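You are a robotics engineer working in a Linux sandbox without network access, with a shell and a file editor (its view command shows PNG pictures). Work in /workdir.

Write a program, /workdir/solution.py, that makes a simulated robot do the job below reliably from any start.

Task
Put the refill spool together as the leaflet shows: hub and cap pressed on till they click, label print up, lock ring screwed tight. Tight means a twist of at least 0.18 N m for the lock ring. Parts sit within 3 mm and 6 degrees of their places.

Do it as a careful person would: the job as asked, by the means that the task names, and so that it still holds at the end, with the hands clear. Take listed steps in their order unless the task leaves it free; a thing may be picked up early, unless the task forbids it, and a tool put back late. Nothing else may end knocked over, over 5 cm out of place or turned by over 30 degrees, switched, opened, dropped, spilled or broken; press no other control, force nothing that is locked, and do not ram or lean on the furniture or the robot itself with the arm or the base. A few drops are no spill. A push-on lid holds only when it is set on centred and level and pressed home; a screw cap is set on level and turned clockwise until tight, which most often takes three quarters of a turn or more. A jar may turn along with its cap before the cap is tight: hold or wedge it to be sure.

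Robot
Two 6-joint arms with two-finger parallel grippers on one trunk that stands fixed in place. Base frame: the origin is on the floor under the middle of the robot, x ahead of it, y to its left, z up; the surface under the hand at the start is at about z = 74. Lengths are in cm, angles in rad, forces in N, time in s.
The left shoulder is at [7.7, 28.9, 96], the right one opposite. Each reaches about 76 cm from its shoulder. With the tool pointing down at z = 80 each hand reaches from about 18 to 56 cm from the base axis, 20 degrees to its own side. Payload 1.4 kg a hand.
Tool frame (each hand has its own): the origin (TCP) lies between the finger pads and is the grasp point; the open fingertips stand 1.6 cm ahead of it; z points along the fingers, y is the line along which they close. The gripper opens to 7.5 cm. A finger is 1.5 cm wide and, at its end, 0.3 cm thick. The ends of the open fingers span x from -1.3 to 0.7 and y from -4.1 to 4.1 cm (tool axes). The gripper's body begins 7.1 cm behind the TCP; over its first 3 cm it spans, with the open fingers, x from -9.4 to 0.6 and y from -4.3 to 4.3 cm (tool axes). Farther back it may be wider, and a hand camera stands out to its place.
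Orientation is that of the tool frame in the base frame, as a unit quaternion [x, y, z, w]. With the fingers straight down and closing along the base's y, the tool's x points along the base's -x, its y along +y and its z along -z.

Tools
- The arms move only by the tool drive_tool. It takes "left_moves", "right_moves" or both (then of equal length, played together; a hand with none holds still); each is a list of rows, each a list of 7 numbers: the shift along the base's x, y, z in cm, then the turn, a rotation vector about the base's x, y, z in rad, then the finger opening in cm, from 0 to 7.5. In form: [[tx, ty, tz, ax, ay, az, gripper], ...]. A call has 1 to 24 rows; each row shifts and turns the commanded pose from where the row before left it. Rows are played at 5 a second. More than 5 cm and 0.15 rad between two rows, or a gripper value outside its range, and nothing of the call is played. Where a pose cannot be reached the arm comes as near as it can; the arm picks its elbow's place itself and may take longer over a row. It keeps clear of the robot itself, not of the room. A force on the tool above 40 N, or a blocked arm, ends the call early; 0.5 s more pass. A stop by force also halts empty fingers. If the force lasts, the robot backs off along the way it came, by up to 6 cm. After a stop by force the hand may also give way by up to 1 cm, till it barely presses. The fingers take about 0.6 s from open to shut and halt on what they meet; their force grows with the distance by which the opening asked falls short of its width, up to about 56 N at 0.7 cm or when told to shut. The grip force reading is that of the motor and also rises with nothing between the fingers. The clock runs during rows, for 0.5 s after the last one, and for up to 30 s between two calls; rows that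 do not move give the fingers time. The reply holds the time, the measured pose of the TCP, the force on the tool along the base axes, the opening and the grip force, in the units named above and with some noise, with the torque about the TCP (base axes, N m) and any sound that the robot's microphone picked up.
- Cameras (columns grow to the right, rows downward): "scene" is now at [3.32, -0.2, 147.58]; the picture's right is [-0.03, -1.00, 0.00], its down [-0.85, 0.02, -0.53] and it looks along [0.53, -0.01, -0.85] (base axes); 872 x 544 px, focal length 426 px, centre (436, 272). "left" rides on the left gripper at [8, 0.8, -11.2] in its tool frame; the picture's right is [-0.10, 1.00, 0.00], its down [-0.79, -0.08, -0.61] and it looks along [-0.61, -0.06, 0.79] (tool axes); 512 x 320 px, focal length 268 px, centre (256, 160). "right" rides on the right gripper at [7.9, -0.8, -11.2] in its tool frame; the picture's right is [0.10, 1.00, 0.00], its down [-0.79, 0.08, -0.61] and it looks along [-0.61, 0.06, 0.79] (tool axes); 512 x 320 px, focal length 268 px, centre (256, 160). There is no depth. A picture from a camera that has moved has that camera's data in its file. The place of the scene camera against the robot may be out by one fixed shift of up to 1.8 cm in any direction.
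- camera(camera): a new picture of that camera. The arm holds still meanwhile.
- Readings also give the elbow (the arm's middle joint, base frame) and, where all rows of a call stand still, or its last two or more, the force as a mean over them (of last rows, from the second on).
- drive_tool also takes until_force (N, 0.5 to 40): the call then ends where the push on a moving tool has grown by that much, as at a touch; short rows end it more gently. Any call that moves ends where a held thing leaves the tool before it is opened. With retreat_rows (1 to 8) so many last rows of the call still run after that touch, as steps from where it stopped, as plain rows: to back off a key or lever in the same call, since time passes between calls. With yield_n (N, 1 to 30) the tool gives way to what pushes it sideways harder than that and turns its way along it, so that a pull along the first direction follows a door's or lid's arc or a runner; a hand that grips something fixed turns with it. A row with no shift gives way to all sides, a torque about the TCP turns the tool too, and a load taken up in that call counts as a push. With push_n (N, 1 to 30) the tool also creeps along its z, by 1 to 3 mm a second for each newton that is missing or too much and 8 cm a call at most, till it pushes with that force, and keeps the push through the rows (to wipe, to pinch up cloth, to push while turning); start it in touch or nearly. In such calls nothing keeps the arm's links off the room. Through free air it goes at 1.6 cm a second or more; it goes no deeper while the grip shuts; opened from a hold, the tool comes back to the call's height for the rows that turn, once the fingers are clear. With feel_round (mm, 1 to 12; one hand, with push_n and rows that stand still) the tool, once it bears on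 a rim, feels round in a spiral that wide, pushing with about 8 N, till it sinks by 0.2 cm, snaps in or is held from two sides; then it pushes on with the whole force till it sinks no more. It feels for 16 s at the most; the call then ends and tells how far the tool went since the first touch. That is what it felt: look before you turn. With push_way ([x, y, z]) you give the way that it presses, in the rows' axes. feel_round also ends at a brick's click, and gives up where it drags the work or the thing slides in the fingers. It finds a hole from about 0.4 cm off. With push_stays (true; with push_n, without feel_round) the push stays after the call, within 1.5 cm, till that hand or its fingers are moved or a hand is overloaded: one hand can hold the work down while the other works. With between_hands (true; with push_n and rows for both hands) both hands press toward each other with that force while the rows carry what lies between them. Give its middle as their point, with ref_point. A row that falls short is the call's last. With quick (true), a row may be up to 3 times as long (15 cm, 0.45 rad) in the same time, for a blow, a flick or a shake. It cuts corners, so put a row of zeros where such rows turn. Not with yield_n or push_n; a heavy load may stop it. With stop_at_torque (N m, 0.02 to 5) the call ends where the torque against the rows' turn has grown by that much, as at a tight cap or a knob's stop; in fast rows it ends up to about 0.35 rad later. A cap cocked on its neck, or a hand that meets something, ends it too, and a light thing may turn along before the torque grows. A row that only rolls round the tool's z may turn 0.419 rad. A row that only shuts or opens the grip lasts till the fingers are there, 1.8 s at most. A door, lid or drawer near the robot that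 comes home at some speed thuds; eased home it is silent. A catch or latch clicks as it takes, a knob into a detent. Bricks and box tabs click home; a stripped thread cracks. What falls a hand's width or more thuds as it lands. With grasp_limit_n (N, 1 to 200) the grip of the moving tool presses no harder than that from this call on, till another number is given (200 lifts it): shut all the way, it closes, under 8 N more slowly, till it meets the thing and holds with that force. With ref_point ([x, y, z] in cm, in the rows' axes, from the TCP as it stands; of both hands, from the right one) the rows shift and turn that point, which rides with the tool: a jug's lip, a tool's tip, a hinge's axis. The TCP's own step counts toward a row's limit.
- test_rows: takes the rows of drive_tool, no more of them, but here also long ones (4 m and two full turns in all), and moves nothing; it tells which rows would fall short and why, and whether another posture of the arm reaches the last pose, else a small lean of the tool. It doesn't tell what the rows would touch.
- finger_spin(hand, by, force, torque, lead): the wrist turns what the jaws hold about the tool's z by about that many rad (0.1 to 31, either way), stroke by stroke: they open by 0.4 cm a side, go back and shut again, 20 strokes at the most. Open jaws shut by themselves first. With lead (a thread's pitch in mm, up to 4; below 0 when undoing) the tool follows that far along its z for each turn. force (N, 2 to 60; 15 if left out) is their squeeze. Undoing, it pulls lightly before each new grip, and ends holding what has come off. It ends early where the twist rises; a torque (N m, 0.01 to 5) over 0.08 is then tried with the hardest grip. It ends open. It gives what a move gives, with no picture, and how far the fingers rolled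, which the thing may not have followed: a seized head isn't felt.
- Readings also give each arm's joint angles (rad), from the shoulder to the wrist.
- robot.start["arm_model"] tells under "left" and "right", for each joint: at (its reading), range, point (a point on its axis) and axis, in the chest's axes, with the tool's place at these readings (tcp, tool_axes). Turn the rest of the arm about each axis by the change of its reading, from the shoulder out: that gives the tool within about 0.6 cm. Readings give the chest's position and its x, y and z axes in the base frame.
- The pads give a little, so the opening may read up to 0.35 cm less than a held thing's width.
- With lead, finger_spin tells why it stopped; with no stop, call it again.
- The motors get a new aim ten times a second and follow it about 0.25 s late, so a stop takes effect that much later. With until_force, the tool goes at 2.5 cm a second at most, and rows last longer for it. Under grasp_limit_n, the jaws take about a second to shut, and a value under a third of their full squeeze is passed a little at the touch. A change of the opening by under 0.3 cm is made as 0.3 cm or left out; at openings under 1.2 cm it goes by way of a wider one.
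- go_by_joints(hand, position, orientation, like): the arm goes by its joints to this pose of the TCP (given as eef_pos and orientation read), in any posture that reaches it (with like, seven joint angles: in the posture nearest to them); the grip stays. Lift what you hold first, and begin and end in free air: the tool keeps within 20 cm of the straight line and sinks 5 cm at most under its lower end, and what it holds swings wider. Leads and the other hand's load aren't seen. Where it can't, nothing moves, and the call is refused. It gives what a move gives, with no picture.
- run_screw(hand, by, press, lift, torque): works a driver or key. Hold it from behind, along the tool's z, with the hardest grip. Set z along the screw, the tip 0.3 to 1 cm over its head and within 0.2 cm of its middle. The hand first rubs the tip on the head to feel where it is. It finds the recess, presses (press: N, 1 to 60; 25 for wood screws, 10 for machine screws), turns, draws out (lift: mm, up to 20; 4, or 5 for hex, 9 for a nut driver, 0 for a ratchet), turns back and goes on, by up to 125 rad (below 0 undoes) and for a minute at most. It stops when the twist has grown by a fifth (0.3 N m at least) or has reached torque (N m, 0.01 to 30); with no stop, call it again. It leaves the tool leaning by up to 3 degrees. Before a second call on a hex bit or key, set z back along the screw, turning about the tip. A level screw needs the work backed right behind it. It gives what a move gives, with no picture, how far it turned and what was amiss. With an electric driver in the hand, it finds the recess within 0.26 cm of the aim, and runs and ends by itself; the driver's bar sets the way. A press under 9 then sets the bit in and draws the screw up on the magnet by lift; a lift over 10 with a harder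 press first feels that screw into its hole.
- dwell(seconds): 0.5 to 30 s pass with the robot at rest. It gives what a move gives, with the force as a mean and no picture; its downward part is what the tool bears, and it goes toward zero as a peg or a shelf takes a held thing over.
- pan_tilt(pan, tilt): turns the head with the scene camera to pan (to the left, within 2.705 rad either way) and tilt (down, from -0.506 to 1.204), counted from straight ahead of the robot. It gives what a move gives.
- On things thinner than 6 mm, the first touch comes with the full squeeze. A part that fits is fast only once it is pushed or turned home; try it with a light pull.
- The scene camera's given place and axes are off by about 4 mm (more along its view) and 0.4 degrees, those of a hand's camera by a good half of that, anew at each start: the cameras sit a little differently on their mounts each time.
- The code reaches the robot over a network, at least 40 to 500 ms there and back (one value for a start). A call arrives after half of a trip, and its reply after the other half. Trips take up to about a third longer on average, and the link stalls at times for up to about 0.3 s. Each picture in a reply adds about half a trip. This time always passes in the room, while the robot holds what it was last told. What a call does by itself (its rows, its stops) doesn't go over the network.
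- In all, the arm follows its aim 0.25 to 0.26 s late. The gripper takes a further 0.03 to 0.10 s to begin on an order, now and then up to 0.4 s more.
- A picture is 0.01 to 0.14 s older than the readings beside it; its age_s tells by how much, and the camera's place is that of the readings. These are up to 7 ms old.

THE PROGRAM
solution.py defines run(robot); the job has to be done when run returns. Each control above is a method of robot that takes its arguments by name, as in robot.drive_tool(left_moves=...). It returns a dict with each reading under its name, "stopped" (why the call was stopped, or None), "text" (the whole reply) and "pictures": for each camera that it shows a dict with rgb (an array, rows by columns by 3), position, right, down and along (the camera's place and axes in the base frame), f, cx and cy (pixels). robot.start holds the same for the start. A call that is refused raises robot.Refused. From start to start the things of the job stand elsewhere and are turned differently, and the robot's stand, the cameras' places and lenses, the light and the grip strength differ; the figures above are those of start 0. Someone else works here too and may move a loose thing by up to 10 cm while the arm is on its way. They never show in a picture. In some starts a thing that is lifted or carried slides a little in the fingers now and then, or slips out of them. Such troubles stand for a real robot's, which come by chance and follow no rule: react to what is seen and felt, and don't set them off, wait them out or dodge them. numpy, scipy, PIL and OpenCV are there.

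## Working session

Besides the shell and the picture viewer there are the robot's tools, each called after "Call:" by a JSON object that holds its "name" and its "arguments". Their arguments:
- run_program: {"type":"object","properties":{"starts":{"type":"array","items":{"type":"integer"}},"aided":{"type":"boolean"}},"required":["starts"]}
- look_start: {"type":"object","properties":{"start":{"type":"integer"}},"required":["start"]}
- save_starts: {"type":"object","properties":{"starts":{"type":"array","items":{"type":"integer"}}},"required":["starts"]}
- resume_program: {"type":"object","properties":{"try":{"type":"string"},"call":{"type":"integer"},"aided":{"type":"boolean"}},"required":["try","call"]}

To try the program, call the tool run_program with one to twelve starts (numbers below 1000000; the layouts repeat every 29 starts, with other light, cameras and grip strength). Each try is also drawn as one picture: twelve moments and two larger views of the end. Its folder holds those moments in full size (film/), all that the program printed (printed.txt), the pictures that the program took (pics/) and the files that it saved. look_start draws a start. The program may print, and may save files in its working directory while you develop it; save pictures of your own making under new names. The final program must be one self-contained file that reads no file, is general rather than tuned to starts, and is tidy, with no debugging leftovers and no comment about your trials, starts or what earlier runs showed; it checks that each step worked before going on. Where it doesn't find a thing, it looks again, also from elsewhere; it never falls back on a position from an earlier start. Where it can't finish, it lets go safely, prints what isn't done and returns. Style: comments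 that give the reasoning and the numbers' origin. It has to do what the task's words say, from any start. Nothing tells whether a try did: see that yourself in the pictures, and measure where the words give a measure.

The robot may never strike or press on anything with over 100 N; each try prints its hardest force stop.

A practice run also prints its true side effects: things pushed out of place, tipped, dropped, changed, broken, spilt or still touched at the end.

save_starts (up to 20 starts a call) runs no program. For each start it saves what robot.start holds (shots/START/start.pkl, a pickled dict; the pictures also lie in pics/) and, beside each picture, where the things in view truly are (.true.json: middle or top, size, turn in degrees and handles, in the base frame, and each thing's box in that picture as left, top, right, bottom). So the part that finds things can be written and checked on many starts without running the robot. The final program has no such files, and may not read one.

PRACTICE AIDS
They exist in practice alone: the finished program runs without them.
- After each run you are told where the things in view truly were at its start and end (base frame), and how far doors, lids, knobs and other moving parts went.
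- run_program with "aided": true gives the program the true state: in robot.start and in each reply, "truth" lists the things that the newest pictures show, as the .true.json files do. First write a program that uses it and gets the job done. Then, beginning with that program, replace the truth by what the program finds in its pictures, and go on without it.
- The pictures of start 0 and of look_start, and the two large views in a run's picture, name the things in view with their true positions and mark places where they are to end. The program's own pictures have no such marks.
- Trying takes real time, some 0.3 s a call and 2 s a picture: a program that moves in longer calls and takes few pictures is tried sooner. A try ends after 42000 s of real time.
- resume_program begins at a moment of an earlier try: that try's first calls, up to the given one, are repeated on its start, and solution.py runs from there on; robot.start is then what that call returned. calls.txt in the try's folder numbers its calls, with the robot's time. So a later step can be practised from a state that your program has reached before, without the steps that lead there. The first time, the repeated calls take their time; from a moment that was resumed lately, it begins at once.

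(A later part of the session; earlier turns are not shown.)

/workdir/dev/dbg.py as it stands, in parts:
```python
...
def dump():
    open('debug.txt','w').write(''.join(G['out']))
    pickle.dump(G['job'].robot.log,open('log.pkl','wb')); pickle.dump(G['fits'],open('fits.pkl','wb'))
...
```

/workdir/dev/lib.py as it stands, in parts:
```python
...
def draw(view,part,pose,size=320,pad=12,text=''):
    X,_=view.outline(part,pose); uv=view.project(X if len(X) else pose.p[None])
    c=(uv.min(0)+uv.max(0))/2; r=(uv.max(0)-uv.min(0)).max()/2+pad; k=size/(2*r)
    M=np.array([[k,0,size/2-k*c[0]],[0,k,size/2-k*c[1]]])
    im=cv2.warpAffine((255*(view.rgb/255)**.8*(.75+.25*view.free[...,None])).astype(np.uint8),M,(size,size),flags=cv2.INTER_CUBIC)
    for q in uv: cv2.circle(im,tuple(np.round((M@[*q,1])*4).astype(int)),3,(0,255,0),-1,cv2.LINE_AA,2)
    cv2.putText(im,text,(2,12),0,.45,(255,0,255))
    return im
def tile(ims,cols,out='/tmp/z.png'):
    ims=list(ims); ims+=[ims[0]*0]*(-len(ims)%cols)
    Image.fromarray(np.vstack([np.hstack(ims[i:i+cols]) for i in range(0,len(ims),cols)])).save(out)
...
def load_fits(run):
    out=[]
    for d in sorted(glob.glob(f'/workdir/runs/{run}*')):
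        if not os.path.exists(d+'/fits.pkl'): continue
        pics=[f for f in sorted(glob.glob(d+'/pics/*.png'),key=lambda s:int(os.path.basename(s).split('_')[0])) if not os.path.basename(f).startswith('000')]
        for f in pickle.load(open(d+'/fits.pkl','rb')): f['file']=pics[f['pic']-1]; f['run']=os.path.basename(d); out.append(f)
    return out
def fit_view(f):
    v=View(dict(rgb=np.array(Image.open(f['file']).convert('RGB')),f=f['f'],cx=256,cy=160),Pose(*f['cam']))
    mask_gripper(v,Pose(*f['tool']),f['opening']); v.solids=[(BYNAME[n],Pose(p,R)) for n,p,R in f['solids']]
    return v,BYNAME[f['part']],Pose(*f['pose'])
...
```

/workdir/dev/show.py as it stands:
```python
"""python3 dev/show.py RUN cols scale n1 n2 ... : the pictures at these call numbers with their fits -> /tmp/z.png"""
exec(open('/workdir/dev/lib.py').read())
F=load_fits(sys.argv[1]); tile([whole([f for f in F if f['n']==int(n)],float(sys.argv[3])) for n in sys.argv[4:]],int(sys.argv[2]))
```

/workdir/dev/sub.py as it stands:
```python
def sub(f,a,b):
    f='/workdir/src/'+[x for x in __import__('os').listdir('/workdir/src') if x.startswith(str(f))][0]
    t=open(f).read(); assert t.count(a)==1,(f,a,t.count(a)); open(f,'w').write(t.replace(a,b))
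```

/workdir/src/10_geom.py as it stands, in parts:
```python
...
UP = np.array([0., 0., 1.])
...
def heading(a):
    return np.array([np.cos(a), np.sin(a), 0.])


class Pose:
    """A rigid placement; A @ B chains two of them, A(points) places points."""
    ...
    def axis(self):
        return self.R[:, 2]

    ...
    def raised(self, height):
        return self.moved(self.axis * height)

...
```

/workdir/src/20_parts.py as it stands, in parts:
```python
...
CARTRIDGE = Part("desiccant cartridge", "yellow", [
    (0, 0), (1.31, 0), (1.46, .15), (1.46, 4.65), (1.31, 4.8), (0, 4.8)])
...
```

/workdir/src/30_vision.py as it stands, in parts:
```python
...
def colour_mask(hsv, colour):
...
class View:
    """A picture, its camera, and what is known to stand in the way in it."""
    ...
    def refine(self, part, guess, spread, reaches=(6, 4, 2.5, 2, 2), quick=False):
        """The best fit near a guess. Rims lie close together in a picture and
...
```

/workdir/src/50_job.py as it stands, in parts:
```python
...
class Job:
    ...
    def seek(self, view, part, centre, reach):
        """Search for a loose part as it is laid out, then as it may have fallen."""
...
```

```bash
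cd /workdir && python3 dev/show.py 041_start65 3 1 923 927 930 938 942 945 && cat src/30_vision.py
```

```text
# ---------------------------------------------------------------------------
# Seeing. Colour only says where to search, as glare and colour cast shift it;
# a place comes from laying the part's outline on the picture's edges.
# ---------------------------------------------------------------------------

def colour_mask(hsv, colour):
    hue, sat, val = np.moveaxis(hsv, -1, 0)

    def hues(low, high):
        return (hue - low) % 360 < high - low
    rules = {
        "red": lambda: hues(-20, 13) & (sat > .25),
        "orange": lambda: hues(3, 42) & ((sat > .58) | (val > 225) & (sat > .12)),
        "yellow": lambda: hues(40, 68) & ((sat > .55) | (val > 235) & (sat > .3)),
        "blue": lambda: hues(200, 245) & (sat > .35),
        "white": lambda: (sat < .22) & (val > 140),
        "grey": lambda: (sat < .22) | hues(190, 260) & (sat < .35) | (val < 25),
        "dark": lambda: ((sat < .24) | hues(190, 260) & (sat < .4) | (val < 25)) & (val < 150),
        "green": lambda: hues(85, 185) & (sat > .1),
        "wood": lambda: hues(20, 56) & (sat > .14) & (sat < .58) & (val > 50)}
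    return rules[colour]().astype(np.float32)


def sample(image, pixels):
    """Values of the image at pixels[..., 2]; zero outside it."""
    flat = np.clip(pixels, -1e4, 1e4).astype(np.float32).reshape(len(pixels), -1, 2)
    out = [cv2.remap(image, x[..., 0], x[..., 1], cv2.INTER_LINEAR)
           for x in np.split(flat, range(30000, len(flat), 30000))]
    return np.concatenate(out).reshape(pixels.shape[:-1] + image.shape[2:])


def camera_pose(picture):
    u, _, v = np.linalg.svd(np.c_[picture["right"], picture["down"], picture["along"]])
    return Pose(picture["position"], u @ v)


class View:
    """A picture, its camera, and what is known to stand in the way in it."""

    def __init__(self, picture, pose):
        self.pose, self.f = pose, picture["f"]
        self.centre = np.array([picture["cx"], picture["cy"]]) - .5
        self.rgb = picture["rgb"].astype(np.float32)
        self.hsv = cv2.cvtColor(cv2.GaussianBlur(self.rgb, (0, 0), .7), cv2.COLOR_RGB2HSV)
        self.free = np.ones(self.rgb.shape[:2], np.float32)
        self.free[:2] = self.free[-2:] = self.free[:, :2] = self.free[:, -2:] = 0
        self.masks = {}
        self.solids = []            # (part, pose) of things that may hide others
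        self.riders = []            # (part, height over the thing that is sought)
        self.built_in = []          # parts of which little may show
        # The way of the edge at each pixel, as a doubled angle so that light
        # to dark and dark to light count alike. Slopes under 3 levels a pixel
        # are grain.
        smooth = cv2.GaussianBlur(self.rgb, (0, 0), .8)
        gx, gy = (cv2.Sobel(smooth, -1, *d, scale=1 / 8) for d in ((1, 0), (0, 1)))
        xx, xy, yy = dot(gx, gx), dot(gx, gy), dot(gy, gy)
        self.grain = np.dstack([xx - yy, 2 * xy]) / (xx + yy + 9)[..., None]

    def project(self, points):
        c = (points - self.pose.p) @ self.pose.R
        return self.f * c[..., :2] / np.maximum(c[..., 2:], .1) + self.centre

    def faces(self, pose, within):
        """Whether the line of sight is within this angle of the pose's axis."""
        return abs(unit(pose.p - self.pose.p) @ pose.axis) > np.cos(within)

    def mask_out(self, corners):
        """Leave the convex body with these corners out of account."""
        hull = cv2.convexHull(np.clip(self.project(corners), -3e3, 3e3).astype(np.int32))
        cv2.fillConvexPoly(self.free, hull, 0)
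        cv2.polylines(self.free, [hull], True, 0, 3)

    def mask_leaflet(self):
        """Its drawings look like the parts. It stands behind the trays, and is the
        one patch there that is paler than the table and wider (61 px) than the label."""
        _, sat, val = np.moveaxis(self.hsv, -1, 0)
        wood = self.coloured("wood") > 0
        pale = np.uint8((sat < .55 * np.median(sat[wood])) & (val > .7 * np.median(val[wood])))
        for operation, size in ((cv2.MORPH_OPEN, 3), (cv2.MORPH_CLOSE, 9)):
            pale = cv2.morphologyEx(pale, operation, np.ones((size, size)))
        outlines, _ = cv2.findContours(pale, cv2.RETR_EXTERNAL, cv2.CHAIN_APPROX_SIMPLE)
        cv2.drawContours(pale, outlines, -1, 1, cv2.FILLED)
        pale[int(self.project(np.array([50, 0, TABLE]))[1]):] = 0
        self.free[cv2.dilate(cv2.erode(pale, np.ones((61, 61))), np.ones((71, 71))) > 0] = 0

    def in_sight(self, points, part, place):
        seen = np.ones(len(points), bool)
        for other, pose in self.solids + [(p, place.raised(h)) for p, h in self.riders]:
            if other is not part:
                seen &= ~other.hides(pose.inv(points), pose.inv(self.pose.p))
        return seen

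    def normals(self, at, along):
        t = unit(self.project(at + .01 * along) - self.project(at))
        return np.c_[t[:, 1], -t[:, 0]]

    def outline(self, part, pose, windows=True):
        """Visible edge points (base frame) and their normals in the picture."""
        at, along, out = part.edges(pose.inv(self.pose.p), windows)
        seen = self.in_sight(pose(at + .08 * out), part, pose)
        return pose(at[seen]), self.normals(pose(at[seen]), along[seen] @ pose.R.T)

    def agreement(self, grain, points, normals):
        """Mean match of the picture's edges, for each row of points."""
        pixels = self.project(points)
        way = np.c_[normals[:, 0] ** 2 - normals[:, 1] ** 2, 2 * normals[:, 0] * normals[:, 1]]
        free = sample(self.free, pixels)
        return ((dot(sample(grain, pixels), way) * free).sum(1)
                / np.maximum(free.sum(1), .3 * len(normals) + 1))

    def share(self, mask, points):
        """The share of each row of points that has the mask's colour."""
        pixels = self.project(points)
        free = sample(self.free, pixels)
        return (sample(mask, pixels) * free).sum(1) / np.maximum(free.sum(1), 3)

    def find_edges(self, pixels, normals, reach):
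        """The best edge within reach (px) along each normal, and its weight."""
        s = np.arange(-reach - 1, reach + 1.01, .5)
        line = pixels[:, None] + s[:, None] * normals[:, None]
        across = np.c_[-normals[:, 1], normals[:, 0]][:, None]
        colours = sum(sample(self.rgb, line + k * across) for k in (-1, 0, 1)) / 3
        step = np.linalg.norm(colours[:, 3:] - colours[:, :-3], axis=-1)
        s = (s[3:] + s[:-3])[1:-1] / 2
        before, peak, after = step[:, :-2], step[:, 1:-1], step[:, 2:]
        merit = peak * (peak >= before) * (peak >= after) * np.exp(-.5 * (s / reach) ** 2)
        best = np.arange(len(pixels)), merit.argmax(1)
        bend = np.minimum(before - 2 * peak + after, -1e-6)[best]
        shift = s[best[1]] + np.clip(.25 * (before - after)[best] / bend, -.25, .25)
        weight = np.minimum(peak[best] / 25, 1) * (merit[best] > 3)
        return pixels + shift[:, None] * normals, weight * (sample(self.free, line).min(1) > .99)

    def fit(self, outline, guess, spread, reaches, start):
        """The pose that lays outline(pose) on the edges.

        spread is how far the guess may be off: three shifts (cm) along the
        base's axes and three turns (rad) about its own."""
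        prior, pose = np.diag(1 / np.square(spread)), start
        prior[3:, 3:] = guess.R @ prior[3:, 3:] @ guess.R.T
        for reach in reaches:
            at, normals = outline(pose)
            if len(at) < 8:
                break
            edge, weight = self.find_edges(self.project(at), normals, reach)
            own = pose.inv(at)
            for _ in range(4):
                at = pose(own)
                c = (at - self.pose.p) @ self.pose.R
                miss = dot(edge - self.project(at), normals)
                slope = np.c_[normals, -dot(normals, c[:, :2]) / c[:, 2]] * self.f / c[:, 2:]
                slope = slope @ self.pose.R.T
                J = np.c_[slope, np.cross(at - pose.p, slope)]
                # An edge is good to about 0.7 px; far misses are other edges.
                w = weight / (1 + (miss / max(.7, reach / 4)) ** 2) ** 2 / .7 ** 2
                info = J.T @ (J * w[:, None]) + prior
                back = np.r_[guess.p - pose.p, rotvec(guess.R @ pose.R.T)]
                d = np.linalg.solve(info, J.T @ (w * miss) + prior @ back)
                pose = Pose(pose.p + d[:3], turn(d[3:]) @ pose.R)
        return pose

    def refine(self, part, guess, spread, reaches=(6, 4, 2.5, 2, 2), quick=False):
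        """The best fit near a guess. Rims lie close together in a picture and
        a fit may lock on the wrong one, so it is begun from several places."""
        ray, best = unit(guess.p - self.pose.p), Sighting(guess, 0.)
        spread = [*spread[:5], spread[5] if part.windows else .002]     # no spin shows
        for deep, high in ((0, 0), (-1, 0), (1, 0), (0, -.5), (0, .5), (-1.5, .5), (1.5, -.5)):
            start = guess.moved((ray * deep + UP * high) * spread[2])
            pose = self.fit(lambda p: self.outline(part, p), guess, spread, reaches, start)
            best = better(best, Sighting(pose, self.score(part, pose)))
            if quick or best.score > .9:
                break
        return best

    def score(self, part, pose):
        """From 0 to 1: how well edges and colour bear out the part there."""
        at, normals = self.outline(part, pose)
        face = pose(part.surface(pose.inv(self.pose.p)))
        face = face[self.in_sight(face, part, pose)]
        if len(at) < 8 or len(face) < 2:
            return 0.
        colour = self.share(self.coloured(part.colour), face[None])[0]
        # A short arc is found almost anywhere, so a loose part has to show more.
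        shown = 1 if part in self.built_in else len(at) / len(part.edges(pose.inv(self.pose.p))[0])
        # The cap's rims lie so close that a leaning fit can take one for the next.
        # From within 40 cm they are a pixel or more apart and can be told.
        near = np.linalg.norm(pose.p - self.pose.p) < 40
        exact = self.exactness(at, normals) / .75 if part is CAP and near else 1
        return float(self.agreement(self.grain, at[None], normals)[0] * self.contained(part, pose)
                     * min(1, .35 + 1.3 * colour) * min(1, shown / .6) * min(1, exact))

    def exactness(self, at, normals):
        """The share of an outline that is within about 0.6 px of an edge."""
        pixels = self.project(at)
        edge, weight = self.find_edges(pixels, normals, 2)
        near = np.exp(-.5 * (dot(edge - pixels, normals) / .6) ** 2) * (weight > 0)
        return near.sum() / max(sample(self.free, pixels[None]).sum(), 1)

    def contained(self, part, pose):
        """Nothing else is red or yellow, so that colour just outside the outline
        tells of a false fit, such as one on the cartridge's grooves."""
        if part.colour not in ("red", "yellow"):
            return 1.
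        r, z = part.section.T[..., None]
        points = pose(polar(r, np.arange(24) * np.pi / 12, z).reshape(-1, 3))
        hull = cv2.convexHull(self.project(points).astype(np.float32))[:, 0]
        seam = (hull + 3 * unit(hull - hull.mean(0)))[None]
        spill = (sample(self.coloured(part.colour), seam) * sample(self.free, seam)).mean()
        return max(1 - 1.5 * spill, .3)

    def shows_print(self, pose):
        """Lettering darkens 3 to 13 % of the label's outer band, in narrow strokes."""
        band = polar(np.arange(3.1, 3.95, .1)[:, None], np.arange(240) * np.pi / 120, LABEL.height)
        shade = sample(self.rgb[..., 2], self.project(pose(band)))
        return (shade < .88 * cv2.morphologyEx(shade, cv2.MORPH_CLOSE, np.ones((1, 11)))).mean() > .01

    def coloured(self, colour):
        if colour not in self.masks:
            self.masks[colour] = colour_mask(self.hsv, colour)
        return self.masks[colour]

    def search(self, part, around, reach, spread, accept=None, quick=False):
        """The best sighting of the part within reach (x, y) of a pose."""
        step = .35
        grid = np.stack(np.meshgrid(*(np.arange(-r, r + .01, step) for r in np.ones(2) * reach),
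                                    0), -1).reshape(-1, 3)
        mask = self.coloured(part.colour)
        blur = .6 * step * self.f / np.linalg.norm(around.p - self.pose.p)
        grain = cv2.GaussianBlur(self.grain, (0, 0), max(blur, .8))
        merit = np.zeros(len(grid))
        # The outline changes little within a tile of 6 cm.
        tiles, tile_of = np.unique(np.round(grid / 6), axis=0, return_inverse=True)
        for k in range(len(tiles)):
            rows = np.flatnonzero(tile_of.ravel() == k)
            middle = grid[rows].mean(0)
            pose, shifts = around.moved(middle), (grid[rows] - middle)[:, None]
            face = pose(part.surface(pose.inv(self.pose.p)))
            face = face[self.in_sight(face, part, pose)]
            colour = self.share(mask, face + shifts) if len(face) else np.zeros(len(rows))
            likely = colour > .2
            if likely.any():
                at, normals = self.outline(part, pose, windows=False)
                if len(at) >= 8:
                    edges = self.agreement(grain, at + shifts[likely], normals)
                    merit[rows[likely]] = edges * np.minimum(1, colour[likely] / .7)
        best, fits_left = Sighting(around, 0.), 2 if quick else 4
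        for _ in range(20):
            k = merit.argmax()
            if merit[k] <= 0 or best.score > .8 or not fits_left:
                break
            merit[np.linalg.norm(grid - grid[k], axis=1) < .9] = 0
            pose = around.moved(grid[k])
            if part.windows:
                pose = max((pose.spun(a) for a in np.arange(0, SECTOR, .07)),
                           key=lambda p: self.window_match(part, p, grain))
            if not accept or accept(pose):
                best = better(best, self.refine(part, pose, spread, (9, 6, 4, 2.5, 2, 2), quick))
                fits_left -= 1
            else:
                merit[np.linalg.norm(grid - grid[k], axis=1) < part.radius] = 0
        return best

    def likeliest(self, part, poses, shifts):
        """Of these poses, each with each shift, the one nearest to the edges."""
        grain, options = cv2.GaussianBlur(self.grain, (0, 0), 2), [(-1, poses[0])]
        for pose in poses:
            at, normals = self.outline(part, pose)
            if len(at) >= 8:
                match = self.agreement(grain, at + shifts[:, None], normals)
                pose = pose.moved(shifts[match.argmax()])
                options.append((match.max() * self.contained(part, pose), pose))
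        return max(options, key=lambda option: option[0])[1]

    def window_match(self, part, pose, grain):
        """Windows are told by their colour and by their edges."""
        at, normals = self.outline(part, pose)
        mask = self.coloured(part.colour)
        a = np.arange(6) * SECTOR
        spokes, holes = self.share(mask, pose(polar(4.9, np.array([a + SECTOR / 2, a]), PLATE)))
        return self.agreement(grain, at[None], normals)[0] + .1 * (spokes - holes)


Sighting = namedtuple("Sighting", "pose score")


def better(old, new, by=0.):
    return new if new.score > old.score + by else old


# The fingers in the tool frame, from their outline in the hand cameras: height
# along z, thickness behind the pad, and the pad's rear edge along x.
FINGER_FRONT = .67
FINGER_Z = np.array([1.4, .8, 0., -1.5, -3., -4.5, -5.5])
FINGER_THICK = np.array([.19, .32, .44, .72, 1.35, 1.96, 2.35])
FINGER_REAR = np.array([-.5, -1.12, -1.76, -2.74, -3.72, -4.7, -5.4])
NIB = np.array([0, 0, 1.6])         # the middle between the fingers' ends


def finger_edges(opening, z):
    """For each finger: its outer front edge and its pad's rear edge."""
    thick, rear = (np.interp(-z, -FINGER_Z, v) for v in (FINGER_THICK, FINGER_REAR))
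    return [(np.c_[FINGER_FRONT + 0 * z, s * (opening / 2 + thick), z],
             np.c_[rear, s * opening / 2 + 0 * z, z]) for s in (-1, 1)]


def mask_gripper(view, tool, opening):
    for low, high in ((1.45, -1.5), (-1.5, -5.5), (-5.5, -7.5)):
        for front, rear in finger_edges(opening, np.array([low, high])):
            pad = np.c_[front[:, 0], rear[:, 1:]]
            view.mask_out(tool(np.r_[front, rear, pad]))
    view.mask_out(tool([(x, y, z) for x in (.7, -9) for y in (-6.2, 6.2) for z in (-5.8, -9)]))


def finger_outline(view, tool, opening):
    z = np.arange(1.2, -5, -.15)
    at, ahead = (tool(np.concatenate(sum(finger_edges(opening, z + d), ()))) for d in (0, .02))
    return at, view.normals(at, unit(ahead - at))


def find_fingers(view, tool, opening):
    """How far the fingers seem from their place (tool axes), and the match."""
    def match(pose, shifts, grain):
        at, normals = finger_outline(view, pose, opening)
        return view.agreement(grain, at + shifts[:, None], normals)
    grid = np.array(list(product(np.arange(-1.05, 1.06, .15), repeat=3)))
    rough = tool.moved(grid[match(tool, grid, cv2.GaussianBlur(view.grain, (0, 0), 1.5)).argmax()])
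    pose = view.fit(lambda p: finger_outline(view, p, opening), tool, [.4] * 3 + [.004] * 3,
                    (5, 3, 2, 2), rough)
    return tool.inv(pose.p), match(pose, np.zeros((1, 3)), view.grain)[0]
```

View /tmp/z.png

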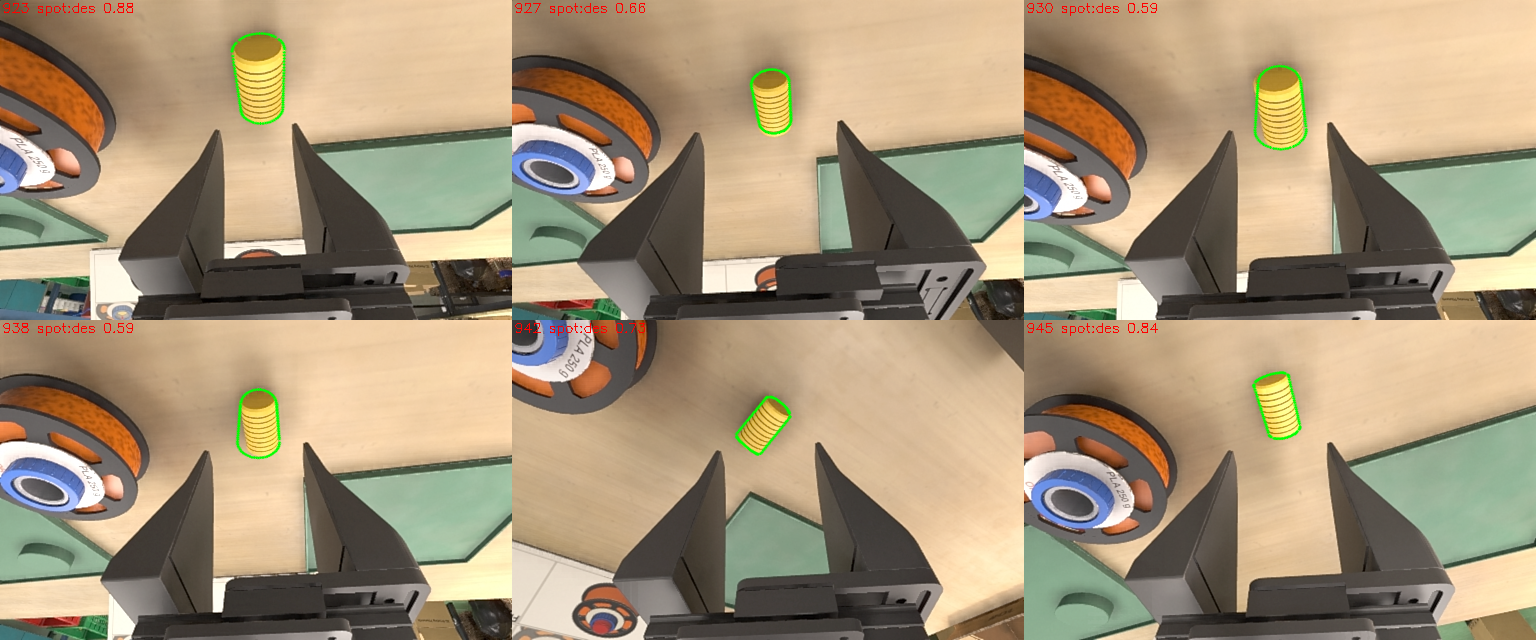

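```bash
cd /workdir && cat dev/lib.py; cat dev/sub.py; cat dev/build.py; cat dev/final.py; cat dev/resurvey.py; nproc; ls runs | cut -c1-3 | sort | uniq -c | tr '\n' ' '
```

```text
import glob,pickle,json,sys,time,os
exec(compile(''.join(open(_f).read() for _f in sorted(glob.glob('/workdir/src/[0-8]*.py'))),'src','exec'))
from PIL import Image
np.set_printoptions(suppress=True,linewidth=160)
TN={'lower flange':LOWER,'refill hub':HUB,'filament refill':REFILL,'upper flange':UPPER,'label ring':LABEL,'lock ring':RING,'desiccant cartridge':CARTRIDGE,'hub cap':CAP}
def tpose(t): return Pose([*t['centre'][:2],t['foot_top_z'][0]],turn(UP*np.radians(t['yaw']+30)))
def hand_view(st,pic,c,mount=None):
    tool=Pose(st[c+'_eef_pos'],Rotation.from_quat(st[c+'_orientation']).as_matrix())
    v=View(pic,camera_pose(pic))
    if mount is None:
        p,_=v.fit(lambda p:finger_outline(v,p,st[c+'_opening']),tool,[.25]*3+[.004]*3,(12,8,5,3,2,2))
        mount=tool.inv(p.p)
    v.pose=v.pose.moved(-tool.R@mount)
    mask_gripper(v,tool,st[c+'_opening'])
    return v,tool,mount
def draw(view,part,pose,size=320,pad=12,text=''):
    X,_=view.outline(part,pose); uv=view.project(X if len(X) else pose.p[None])
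    c=(uv.min(0)+uv.max(0))/2; r=(uv.max(0)-uv.min(0)).max()/2+pad; k=size/(2*r)
    M=np.array([[k,0,size/2-k*c[0]],[0,k,size/2-k*c[1]]])
    im=cv2.warpAffine((255*(view.rgb/255)**.8*(.75+.25*view.free[...,None])).astype(np.uint8),M,(size,size),flags=cv2.INTER_CUBIC)
    for q in uv: cv2.circle(im,tuple(np.round((M@[*q,1])*4).astype(int)),3,(0,255,0),-1,cv2.LINE_AA,2)
    cv2.putText(im,text,(2,12),0,.45,(255,0,255))
    return im
def tile(ims,cols,out='/tmp/z.png'):
    ims=list(ims); ims+=[ims[0]*0]*(-len(ims)%cols)
    Image.fromarray(np.vstack([np.hstack(ims[i:i+cols]) for i in range(0,len(ims),cols)])).save(out)
def load_pic(run,n,cam=None):
    f=glob.glob(f'/workdir/runs/{run}*/pics/{n:03d}_{cam or "*"}.png')[0]; j=json.load(open(f[:-4]+'.json'))
    return f,j
BYNAME={p.name:p for p in PARTS}
def load_fits(run):
    out=[]
    for d in sorted(glob.glob(f'/workdir/runs/{run}*')):
        if not os.path.exists(d+'/fits.pkl'): continue
        pics=[f for f in sorted(glob.glob(d+'/pics/*.png'),key=lambda s:int(os.path.basename(s).split('_')[0])) if not os.path.basename(f).startswith('000')]
        for f in pickle.load(open(d+'/fits.pkl','rb')): f['file']=pics[f['pic']-1]; f['run']=os.path.basename(d); out.append(f)
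    return out
def fit_view(f):
    v=View(dict(rgb=np.array(Image.open(f['file']).convert('RGB')),f=f['f'],cx=256,cy=160),Pose(*f['cam']))
    mask_gripper(v,Pose(*f['tool']),f['opening']); v.solids=[(BYNAME[n],Pose(p,R)) for n,p,R in f['solids']]
    return v,BYNAME[f['part']],Pose(*f['pose'])
def whole(fs,scale=1):
    v=fit_view(fs[0])[0]; im=cv2.resize((255*(v.rgb/255)**.8).astype(np.uint8),None,fx=scale,fy=scale,interpolation=cv2.INTER_CUBIC); txt=str(fs[0]['n'])
    for f,c in zip(fs,[(0,255,0),(255,0,255),(0,255,255),(255,255,0)]*3):
        v,part,pose=fit_view(f); txt+=f" {f['tag']}:{part.name[:3]} {f['score']:.2f}"
        for q in v.project(v.outline(part,pose)[0]): cv2.circle(im,tuple(np.round(((q+.5)*scale-.5)*4).astype(int)),3,c,-1,cv2.LINE_AA,2)
    cv2.putText(im,txt,(2,12),0,.45,(255,0,0)); return im
def sub(f,a,b):
    f='/workdir/src/'+[x for x in __import__('os').listdir('/workdir/src') if x.startswith(str(f))][0]
    t=open(f).read(); assert t.count(a)==1,(f,a,t.count(a)); open(f,'w').write(t.replace(a,b))
"""python3 dev/build.py [main file]: joins src/[0-8]*.py and an optional experiment into solution.py"""
import glob,sys
t=''.join(open(f).read() for f in sorted(glob.glob('/workdir/src/[0-8]*.py')))
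for f in sys.argv[1:]: t+='\n\n'+open(f).read()
open('/workdir/solution.py','w').write(t)
"""python3 dev/final.py: the hand-in program, src without its log lines"""
import glob,re
t=''.join(open(f).read() for f in sorted(glob.glob('/workdir/src/[0-8]*.py')))
t=re.sub(r'(?m)^ *log\(.*\n','',t); assert 'log(' not in t
open('/workdir/solution.py','w').write(t); compile(t,'s','exec')
"""python3 dev/resurvey.py RUN snap PARTINDEX k : redo the survey on the k-th scene picture of a run"""
exec(open('/workdir/dev/lib.py').read()); exec(open('/workdir/dev/dbg.py').read())
def log(tag,*a): print(tag,*[x.name if isinstance(x,Part) else f'{x.score:.2f} {x.pose.p} {x.pose.axis}' if isinstance(x,Sighting) else x for x in a])
run=sys.argv[1]; part=PARTS[int(sys.argv[2])]
f=sorted(glob.glob(f'runs/{run}/pics/*scene.png'),key=lambda s:int(os.path.basename(s).split('_')[0]))[int(sys.argv[3])]
pic=json.load(open(f[:-4]+'.json')); pic['rgb']=np.array(Image.open(f).convert('RGB'))
snap=sorted(glob.glob(f'runs/{run}/snap*.pkl'),key=lambda s:int(s.split('snap')[1][:-4]))[int(sys.argv[2])]
class Rb:
    start=pickle.load(open(snap,'rb'))['start']; Refused=ValueError
    def camera(s,camera): return {'pictures':{'scene':pic}}
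job=restore(Rb(),snap); job.park=lambda a:0; job.strayed.add(part)
t=time.time(); job.survey([part]); print(time.time()-t,'s')
2
      1 003       1 004       1 005       4 006       1 007       1 008       1 009       2 010       1 011       2 012       2 013       1 014       1 015       1 016       1 017       1 018       1 019       1 020       1 021       1 022       1 023       4 024       6 025       1 026       6 027       3 028       1 029      10 030       1 031       1 032       1 033       9 034       1 035       1 036      12 037      12 038      12 039       1 040      12 041 
```

```bash
cd /workdir && cat > dev/cart.py <<'EOF'
"""cartridge sightings with truth: collects them"""
exec(open('/workdir/dev/lib.py').read())
F=[f for r in ('030','031','034','037','038','041') for f in load_fits(r) if f['part']==CARTRIDGE.name and f['tag'] in('spot','load') and CARTRIDGE.name in f['truth'] and 'scene' not in f['file']]
pickle.dump(F,open('/tmp/cart.pkl','wb'))
import collections
print(collections.Counter((f['tag'],int(round(f['truth'][CARTRIDGE.name]['tilt']/45))) for f in F))
print(F[-1]['truth'][CARTRIDGE.name])
for f in F:
    t=f['truth'][CARTRIDGE.name]
    if f['run']=='041_start58' and f['tag']=='spot' and f['n']<1200: print(f['n'],t['yaw'],t['tilt'],np.degrees(np.arctan2(f['pose'][1][1,2],f['pose'][1][0,2])).round())
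EOF
python3 dev/cart.py
```

```text
Counter({('spot', 2): 205, ('load', 0): 192, ('spot', 0): 176, ('load', 2): 69, ('load', 4): 53, ('spot', 4): 34, ('load', 1): 14, ('load', 3): 6, ('spot', 3): 1})
{'name': 'desiccant cartridge', 'centre': [33.3, 8.1, 83.4], 'size': [2.9, 2.9, 4.8], 'yaw': -58.0, 'tilt': 180, 'foot_top_z': [81.0, 85.8]}
917 5.0 0 -60.0
921 5.0 0 -89.0
949 -87.0 90 -178.0
956 -87.0 90 -177.0
985 -132.0 90 137.0
989 -132.0 90 137.0
993 -132.0 90 137.0
996 -132.0 90 137.0
1019 -133.0 90 137.0
1023 -133.0 90 136.0
1027 -133.0 90 137.0
1047 49.0 90 138.0
1054 49.0 90 139.0
1059 49.0 90 138.0
1086 56.0 90 146.0
1093 56.0 90 146.0
1099 56.0 90 146.0
1102 56.0 90 146.0
1129 125.0 90 -145.0
1133 125.0 90 -145.0
1136 125.0 90 -145.0
1162 135.0 90 -136.0
1166 135.0 90 -135.0
1169 135.0 90 -136.0
1193 139.0 90 -132.0
1196 139.0 90 -131.0
```

```bash
cd /workdir && cat > dev/cart2.py <<'EOF'
exec(open('/workdir/dev/lib.py').read())
var=sys.argv[1]
F=pickle.load(open('/tmp/cart.pkl','rb'))
_init=View.__init__
def init(self,picture,pose):
    if 'p' in var:
        rgb=picture['rgb'].astype(np.float32)
        y=colour_mask(cv2.cvtColor(cv2.GaussianBlur(rgb,(0,0),.7),cv2.COLOR_RGB2HSV),'yellow')
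        K=np.ones((5,5)) if '5' in var else np.ones((3,3)) if '3' in var else cv2.getStructuringElement(cv2.MORPH_ELLIPSE,(5,5))
        y=cv2.dilate(cv2.morphologyEx(y,cv2.MORPH_CLOSE,np.ones((5,5))),np.ones((3,3)))
        picture=dict(picture,rgb=np.where(y[...,None]>0,cv2.morphologyEx(rgb,cv2.MORPH_CLOSE,K),rgb))
    _init(self,picture,pose)
View.__init__=init
if 'c' in var: CARTRIDGE.creases=(1,4)
def taxis(t):
    a=np.radians(t['yaw']+90); return heading(a)*np.sin(np.radians(t['tilt']))+UP*np.cos(np.radians(t['tilt']))
def err(pose,t):
    if 80<t['tilt']<100: return np.degrees(np.arccos(min(1,abs(pose.axis@taxis(t)))))
    return abs(np.degrees(np.arccos(abs(pose.axis[2])))-min(t['tilt'],180-t['tilt']))
class J(Job):
    def __init__(s): s.where={};s.fitted=[];s.strayed={CARTRIDGE};s.table=None
res=[]
for k,f in enumerate(F):
    t=f['truth'][CARTRIDGE.name]; v,part,pose=fit_view(f)
    cls='lying' if 80<t['tilt']<100 else 'up' if min(t['tilt'],180-t['tilt'])<10 else 'lean'
    if f['tag']=='spot':
        if k%(3 if cls=='lying' else 5) and '65' not in f['run']: continue
        if t['centre'][2]>77.5: continue
        seen=J().seek(v,part,pose.raised(2.4).p,4)
    else:
        if k%2: continue
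        seen=v.refine(part,pose,[.3,.3,.3,.04,.04,.04])
    res.append((f['run'],f['n'],f['tag'],cls,seen.score,err(seen.pose,t),seen.pose.raised(2.4).p-t['centre'],(seen.pose.p,seen.pose.R),k))
pickle.dump(res,open(f'/tmp/cart_{var}.pkl','wb'))
for tag in('spot','load'):
    for cls in('up','lying','lean'):
        r=[x for x in res if x[2]==tag and x[3]==cls]
        if r: s=np.array([x[4] for x in r]); e=np.array([x[5] for x in r]); print(var,tag,cls,len(r),'score',np.percentile(s,[0,10,50]).round(2),'err',np.percentile(e,[50,90]).round(1),'bad',(e>12).sum())
EOF
(time python3 dev/cart2.py a) > /tmp/a.txt 2>&1 & (time python3 dev/cart2.py p5) > /tmp/b.txt 2>&1; wait; cat /tmp/a.txt /tmp/b.txt
```

```text
a spot up 41 score [0.66 0.85 0.92] err [0.4 0.8] bad 1
a spot lying 98 score [0.28 0.52 0.74] err [ 7.2 89.8] bad 37
a spot lean 1 score [0.91 0.91 0.91] err [11.9 11.9] bad 0
a load up 108 score [0.78 0.8  0.86] err [0.8 3.5] bad 2
a load lying 33 score [0.5  0.72 0.86] err [ 2.8 16.6] bad 5
a load lean 25 score [0.22 0.45 0.58] err [ 5.7 30.1] bad 11

real	5m56.365s
user	5m54.321s
sys	0m0.227s
p5 spot up 41 score [0.49 0.86 0.92] err [0.4 0.7] bad 1
p5 spot lying 98 score [0.38 0.84 0.91] err [1.7 3.5] bad 2
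p5 spot lean 1 score [0.93 0.93 0.93] err [11.6 11.6] bad 0
p5 load up 108 score [0.52 0.8  0.88] err [0.7 3.2] bad 2
p5 load lying 33 score [0.52 0.79 0.89] err [ 2.8 16.5] bad 5
p5 load lean 25 score [0.08 0.22 0.52] err [ 5.6 30.1] bad 11

real	5m47.916s
user	5m44.361s
sys	0m0.371s
```

```bash
cd /workdir && (python3 dev/cart2.py p5c) > /tmp/a.txt 2>&1 & (cd /workdir; python3 dev/cart2.py pe) > /tmp/b.txt 2>&1; wait; cat /tmp/a.txt /tmp/b.txt
cd /workdir; python3 - <<'EOF'
import pickle
A,B,C=[pickle.load(open(f'/tmp/cart_{v}.pkl','rb')) for v in('a','p5','p5c')]
for a,b,c in zip(A,B,C):
    if b[4]<a[4]-.1 or b[5]>12 or c[5]>12 or c[4]<b[4]-.15: print(a[:4],a[8],*[f'{x[4]:.2f}/{x[5]:.0f}' for x in(a,b,c)])
EOF
```

```text
p5c spot up 41 score [0.5 0.8 0.9] err [0.8 3.4] bad 1
p5c spot lying 98 score [0.25 0.79 0.87] err [0.9 3. ] bad 2
p5c spot lean 1 score [0.86 0.86 0.86] err [11.6 11.6] bad 0
p5c load up 108 score [0.54 0.73 0.83] err [0.8 3.1] bad 2
p5c load lying 33 score [0.51 0.7  0.86] err [ 3.3 15.7] bad 5
p5c load lean 25 score [0.17 0.2  0.57] err [ 5.6 29.6] bad 11
pe spot up 41 score [0.61 0.85 0.93] err [0.4 0.7] bad 1
pe spot lying 98 score [0.38 0.85 0.9 ] err [1.5 3.2] bad 1
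pe spot lean 1 score [0.94 0.94 0.94] err [11.7 11.7] bad 0
pe load up 108 score [0.75 0.81 0.87] err [0.7 3.3] bad 2
pe load lying 33 score [0.53 0.79 0.89] err [ 2.7 16.4] bad 5
pe load lean 25 score [0.14 0.22 0.53] err [ 5.6 30.5] bad 11
('030_start10', 552, 'spot', 'up') 0 0.66/87 0.66/87 0.66/87
('030_start14', 725, 'load', 'lean') 50 0.48/2 0.17/2 0.25/1
('030_start14', 755, 'load', 'lean') 52 0.47/3 0.08/3 0.17/5
('030_start14', 809, 'load', 'lean') 54 0.43/4 0.25/4 0.19/7
('030_start14', 850, 'load', 'lean') 56 0.49/28 0.29/26 0.28/28
('030_start14', 944, 'load', 'up') 68 0.86/3 0.71/3 0.68/0
('030_start15', 630, 'load', 'lean') 74 0.48/6 0.31/6 0.31/6
('030_start17', 494, 'spot', 'lying') 84 0.37/80 0.38/88 0.25/88
('030_start17', 640, 'load', 'lean') 104 0.44/1 0.31/0 0.31/0
('030_start17', 695, 'load', 'lean') 112 0.48/30 0.26/30 0.20/28
('030_start17', 703, 'load', 'lean') 114 0.46/29 0.22/29 0.20/29
('030_start17', 741, 'load', 'lean') 116 0.49/28 0.28/28 0.21/28
('030_start17', 783, 'load', 'lean') 118 0.46/30 0.23/30 0.20/30
('030_start17', 924, 'load', 'lean') 132 0.64/0 0.52/0 0.58/0
('034_start23', 540, 'spot', 'up') 165 0.85/0 0.49/0 0.50/1
('034_start23', 552, 'load', 'up') 166 0.92/0 0.52/1 0.54/0
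('034_start23', 559, 'load', 'up') 168 0.81/0 0.66/1 0.66/0
('034_start27', 826, 'load', 'up') 230 0.92/23 0.95/24 0.86/23
('034_start28', 583, 'load', 'up') 236 0.93/7 0.95/7 0.73/7
('034_start28', 589, 'load', 'up') 238 0.85/6 0.85/5 0.64/7
('038_start31', 751, 'load', 'lying') 324 0.87/21 0.81/22 0.67/22
('038_start32', 749, 'load', 'up') 346 0.79/17 0.78/17 0.66/17
('038_start32', 756, 'load', 'lean') 348 0.58/40 0.58/40 0.49/40
('038_start32', 791, 'load', 'lean') 350 0.48/26 0.49/23 0.59/21
('038_start32', 882, 'load', 'lean') 352 0.22/53 0.22/53 0.23/51
('038_start36', 795, 'spot', 'lying') 411 0.70/6 0.75/36 0.75/13
('038_start43', 785, 'load', 'lean') 430 0.73/21 0.72/21 0.70/21
('038_start43', 798, 'load', 'lean') 432 0.94/26 0.62/26 0.57/26
('038_start43', 830, 'load', 'lean') 434 0.77/2 0.79/2 0.61/3
('038_start43', 863, 'load', 'lean') 436 0.87/22 0.87/22 0.68/22
('041_start58', 1208, 'load', 'lying') 496 0.95/3 0.95/3 0.79/3
('041_start58', 1249, 'load', 'lying') 502 0.85/15 0.92/14 0.92/16
('041_start58', 1316, 'load', 'lying') 512 0.83/28 0.94/29 0.93/29
('041_start58', 1358, 'load', 'lying') 518 0.83/28 0.89/29 0.89/28
('041_start61', 807, 'spot', 'up') 580 0.87/0 0.86/0 0.68/0
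('041_start63', 828, 'spot', 'lying') 603 0.90/1 0.58/8 0.53/11
('041_start65', 914, 'load', 'lying') 640 0.50/17 0.53/17 0.51/13
```

```bash
cd /workdir && python3 - <<'EOF'
exec(open('dev/sub.py').read())
sub(30,'''        self.rgb = picture["rgb"].astype(np.float32)
        self.hsv = cv2.cvtColor(cv2.GaussianBlur(self.rgb, (0, 0), .7), cv2.COLOR_RGB2HSV)
        self.free = np.ones(self.rgb.shape[:2], np.float32)
        self.free[:2] = self.free[-2:] = self.free[:, :2] = self.free[:, -2:] = 0
        self.masks = {}
''','''        self.rgb = without_grooves(picture["rgb"].astype(np.float32))
        self.hsv = to_hsv(self.rgb)
        self.free = np.ones(self.rgb.shape[:2], np.float32)
        self.free[:2] = self.free[-2:] = self.free[:, :2] = self.free[:, -2:] = 0
        self.masks = {}
''')
sub(30,'''def sample(image, pixels):''','''def to_hsv(rgb):
    return cv2.cvtColor(cv2.GaussianBlur(rgb, (0, 0), .7), cv2.COLOR_RGB2HSV)


def without_grooves(rgb):
    """The cartridge's dark grooves, 1 to 3 px wide, would pass for its ends."""
    yellow = cv2.morphologyEx(colour_mask(to_hsv(rgb), "yellow"), cv2.MORPH_CLOSE, np.ones((5, 5)))
    plain = cv2.morphologyEx(rgb, cv2.MORPH_CLOSE, cv2.getStructuringElement(cv2.MORPH_ELLIPSE, (5, 5)))
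    return np.where(cv2.dilate(yellow, np.ones((3, 3)))[..., None] > 0, plain, rgb)


def sample(image, pixels):''')
EOF
python3 - <<'EOF'
exec(open('/workdir/dev/lib.py').read())
F=pickle.load(open('/tmp/cart.pkl','rb'))
A,B=[pickle.load(open(f'/tmp/cart_{v}.pkl','rb')) for v in('a','pe')]
ims=[]
for a,b in zip(A,B):
    if b[4]<a[4]-.08 and b[3]!='lean' or b[5]>12 and b[2]=='spot':
        print(a[:4],a[8],*[f'{x[4]:.2f}/{x[5]:.0f}' for x in(a,b)])
        v,part,_=fit_view(F[b[8]]); ims.append(draw(v,part,Pose(*b[7]),text=f'{b[0]} {b[1]} {b[4]:.2f}'))
tile(ims,4)
EOF
```

```text
('030_start10', 552, 'spot', 'up') 0 0.66/87 0.66/87
('030_start17', 494, 'spot', 'lying') 84 0.37/80 0.38/88
('034_start23', 540, 'spot', 'up') 165 0.85/0 0.61/0
('034_start23', 552, 'load', 'up') 166 0.92/0 0.77/0
```

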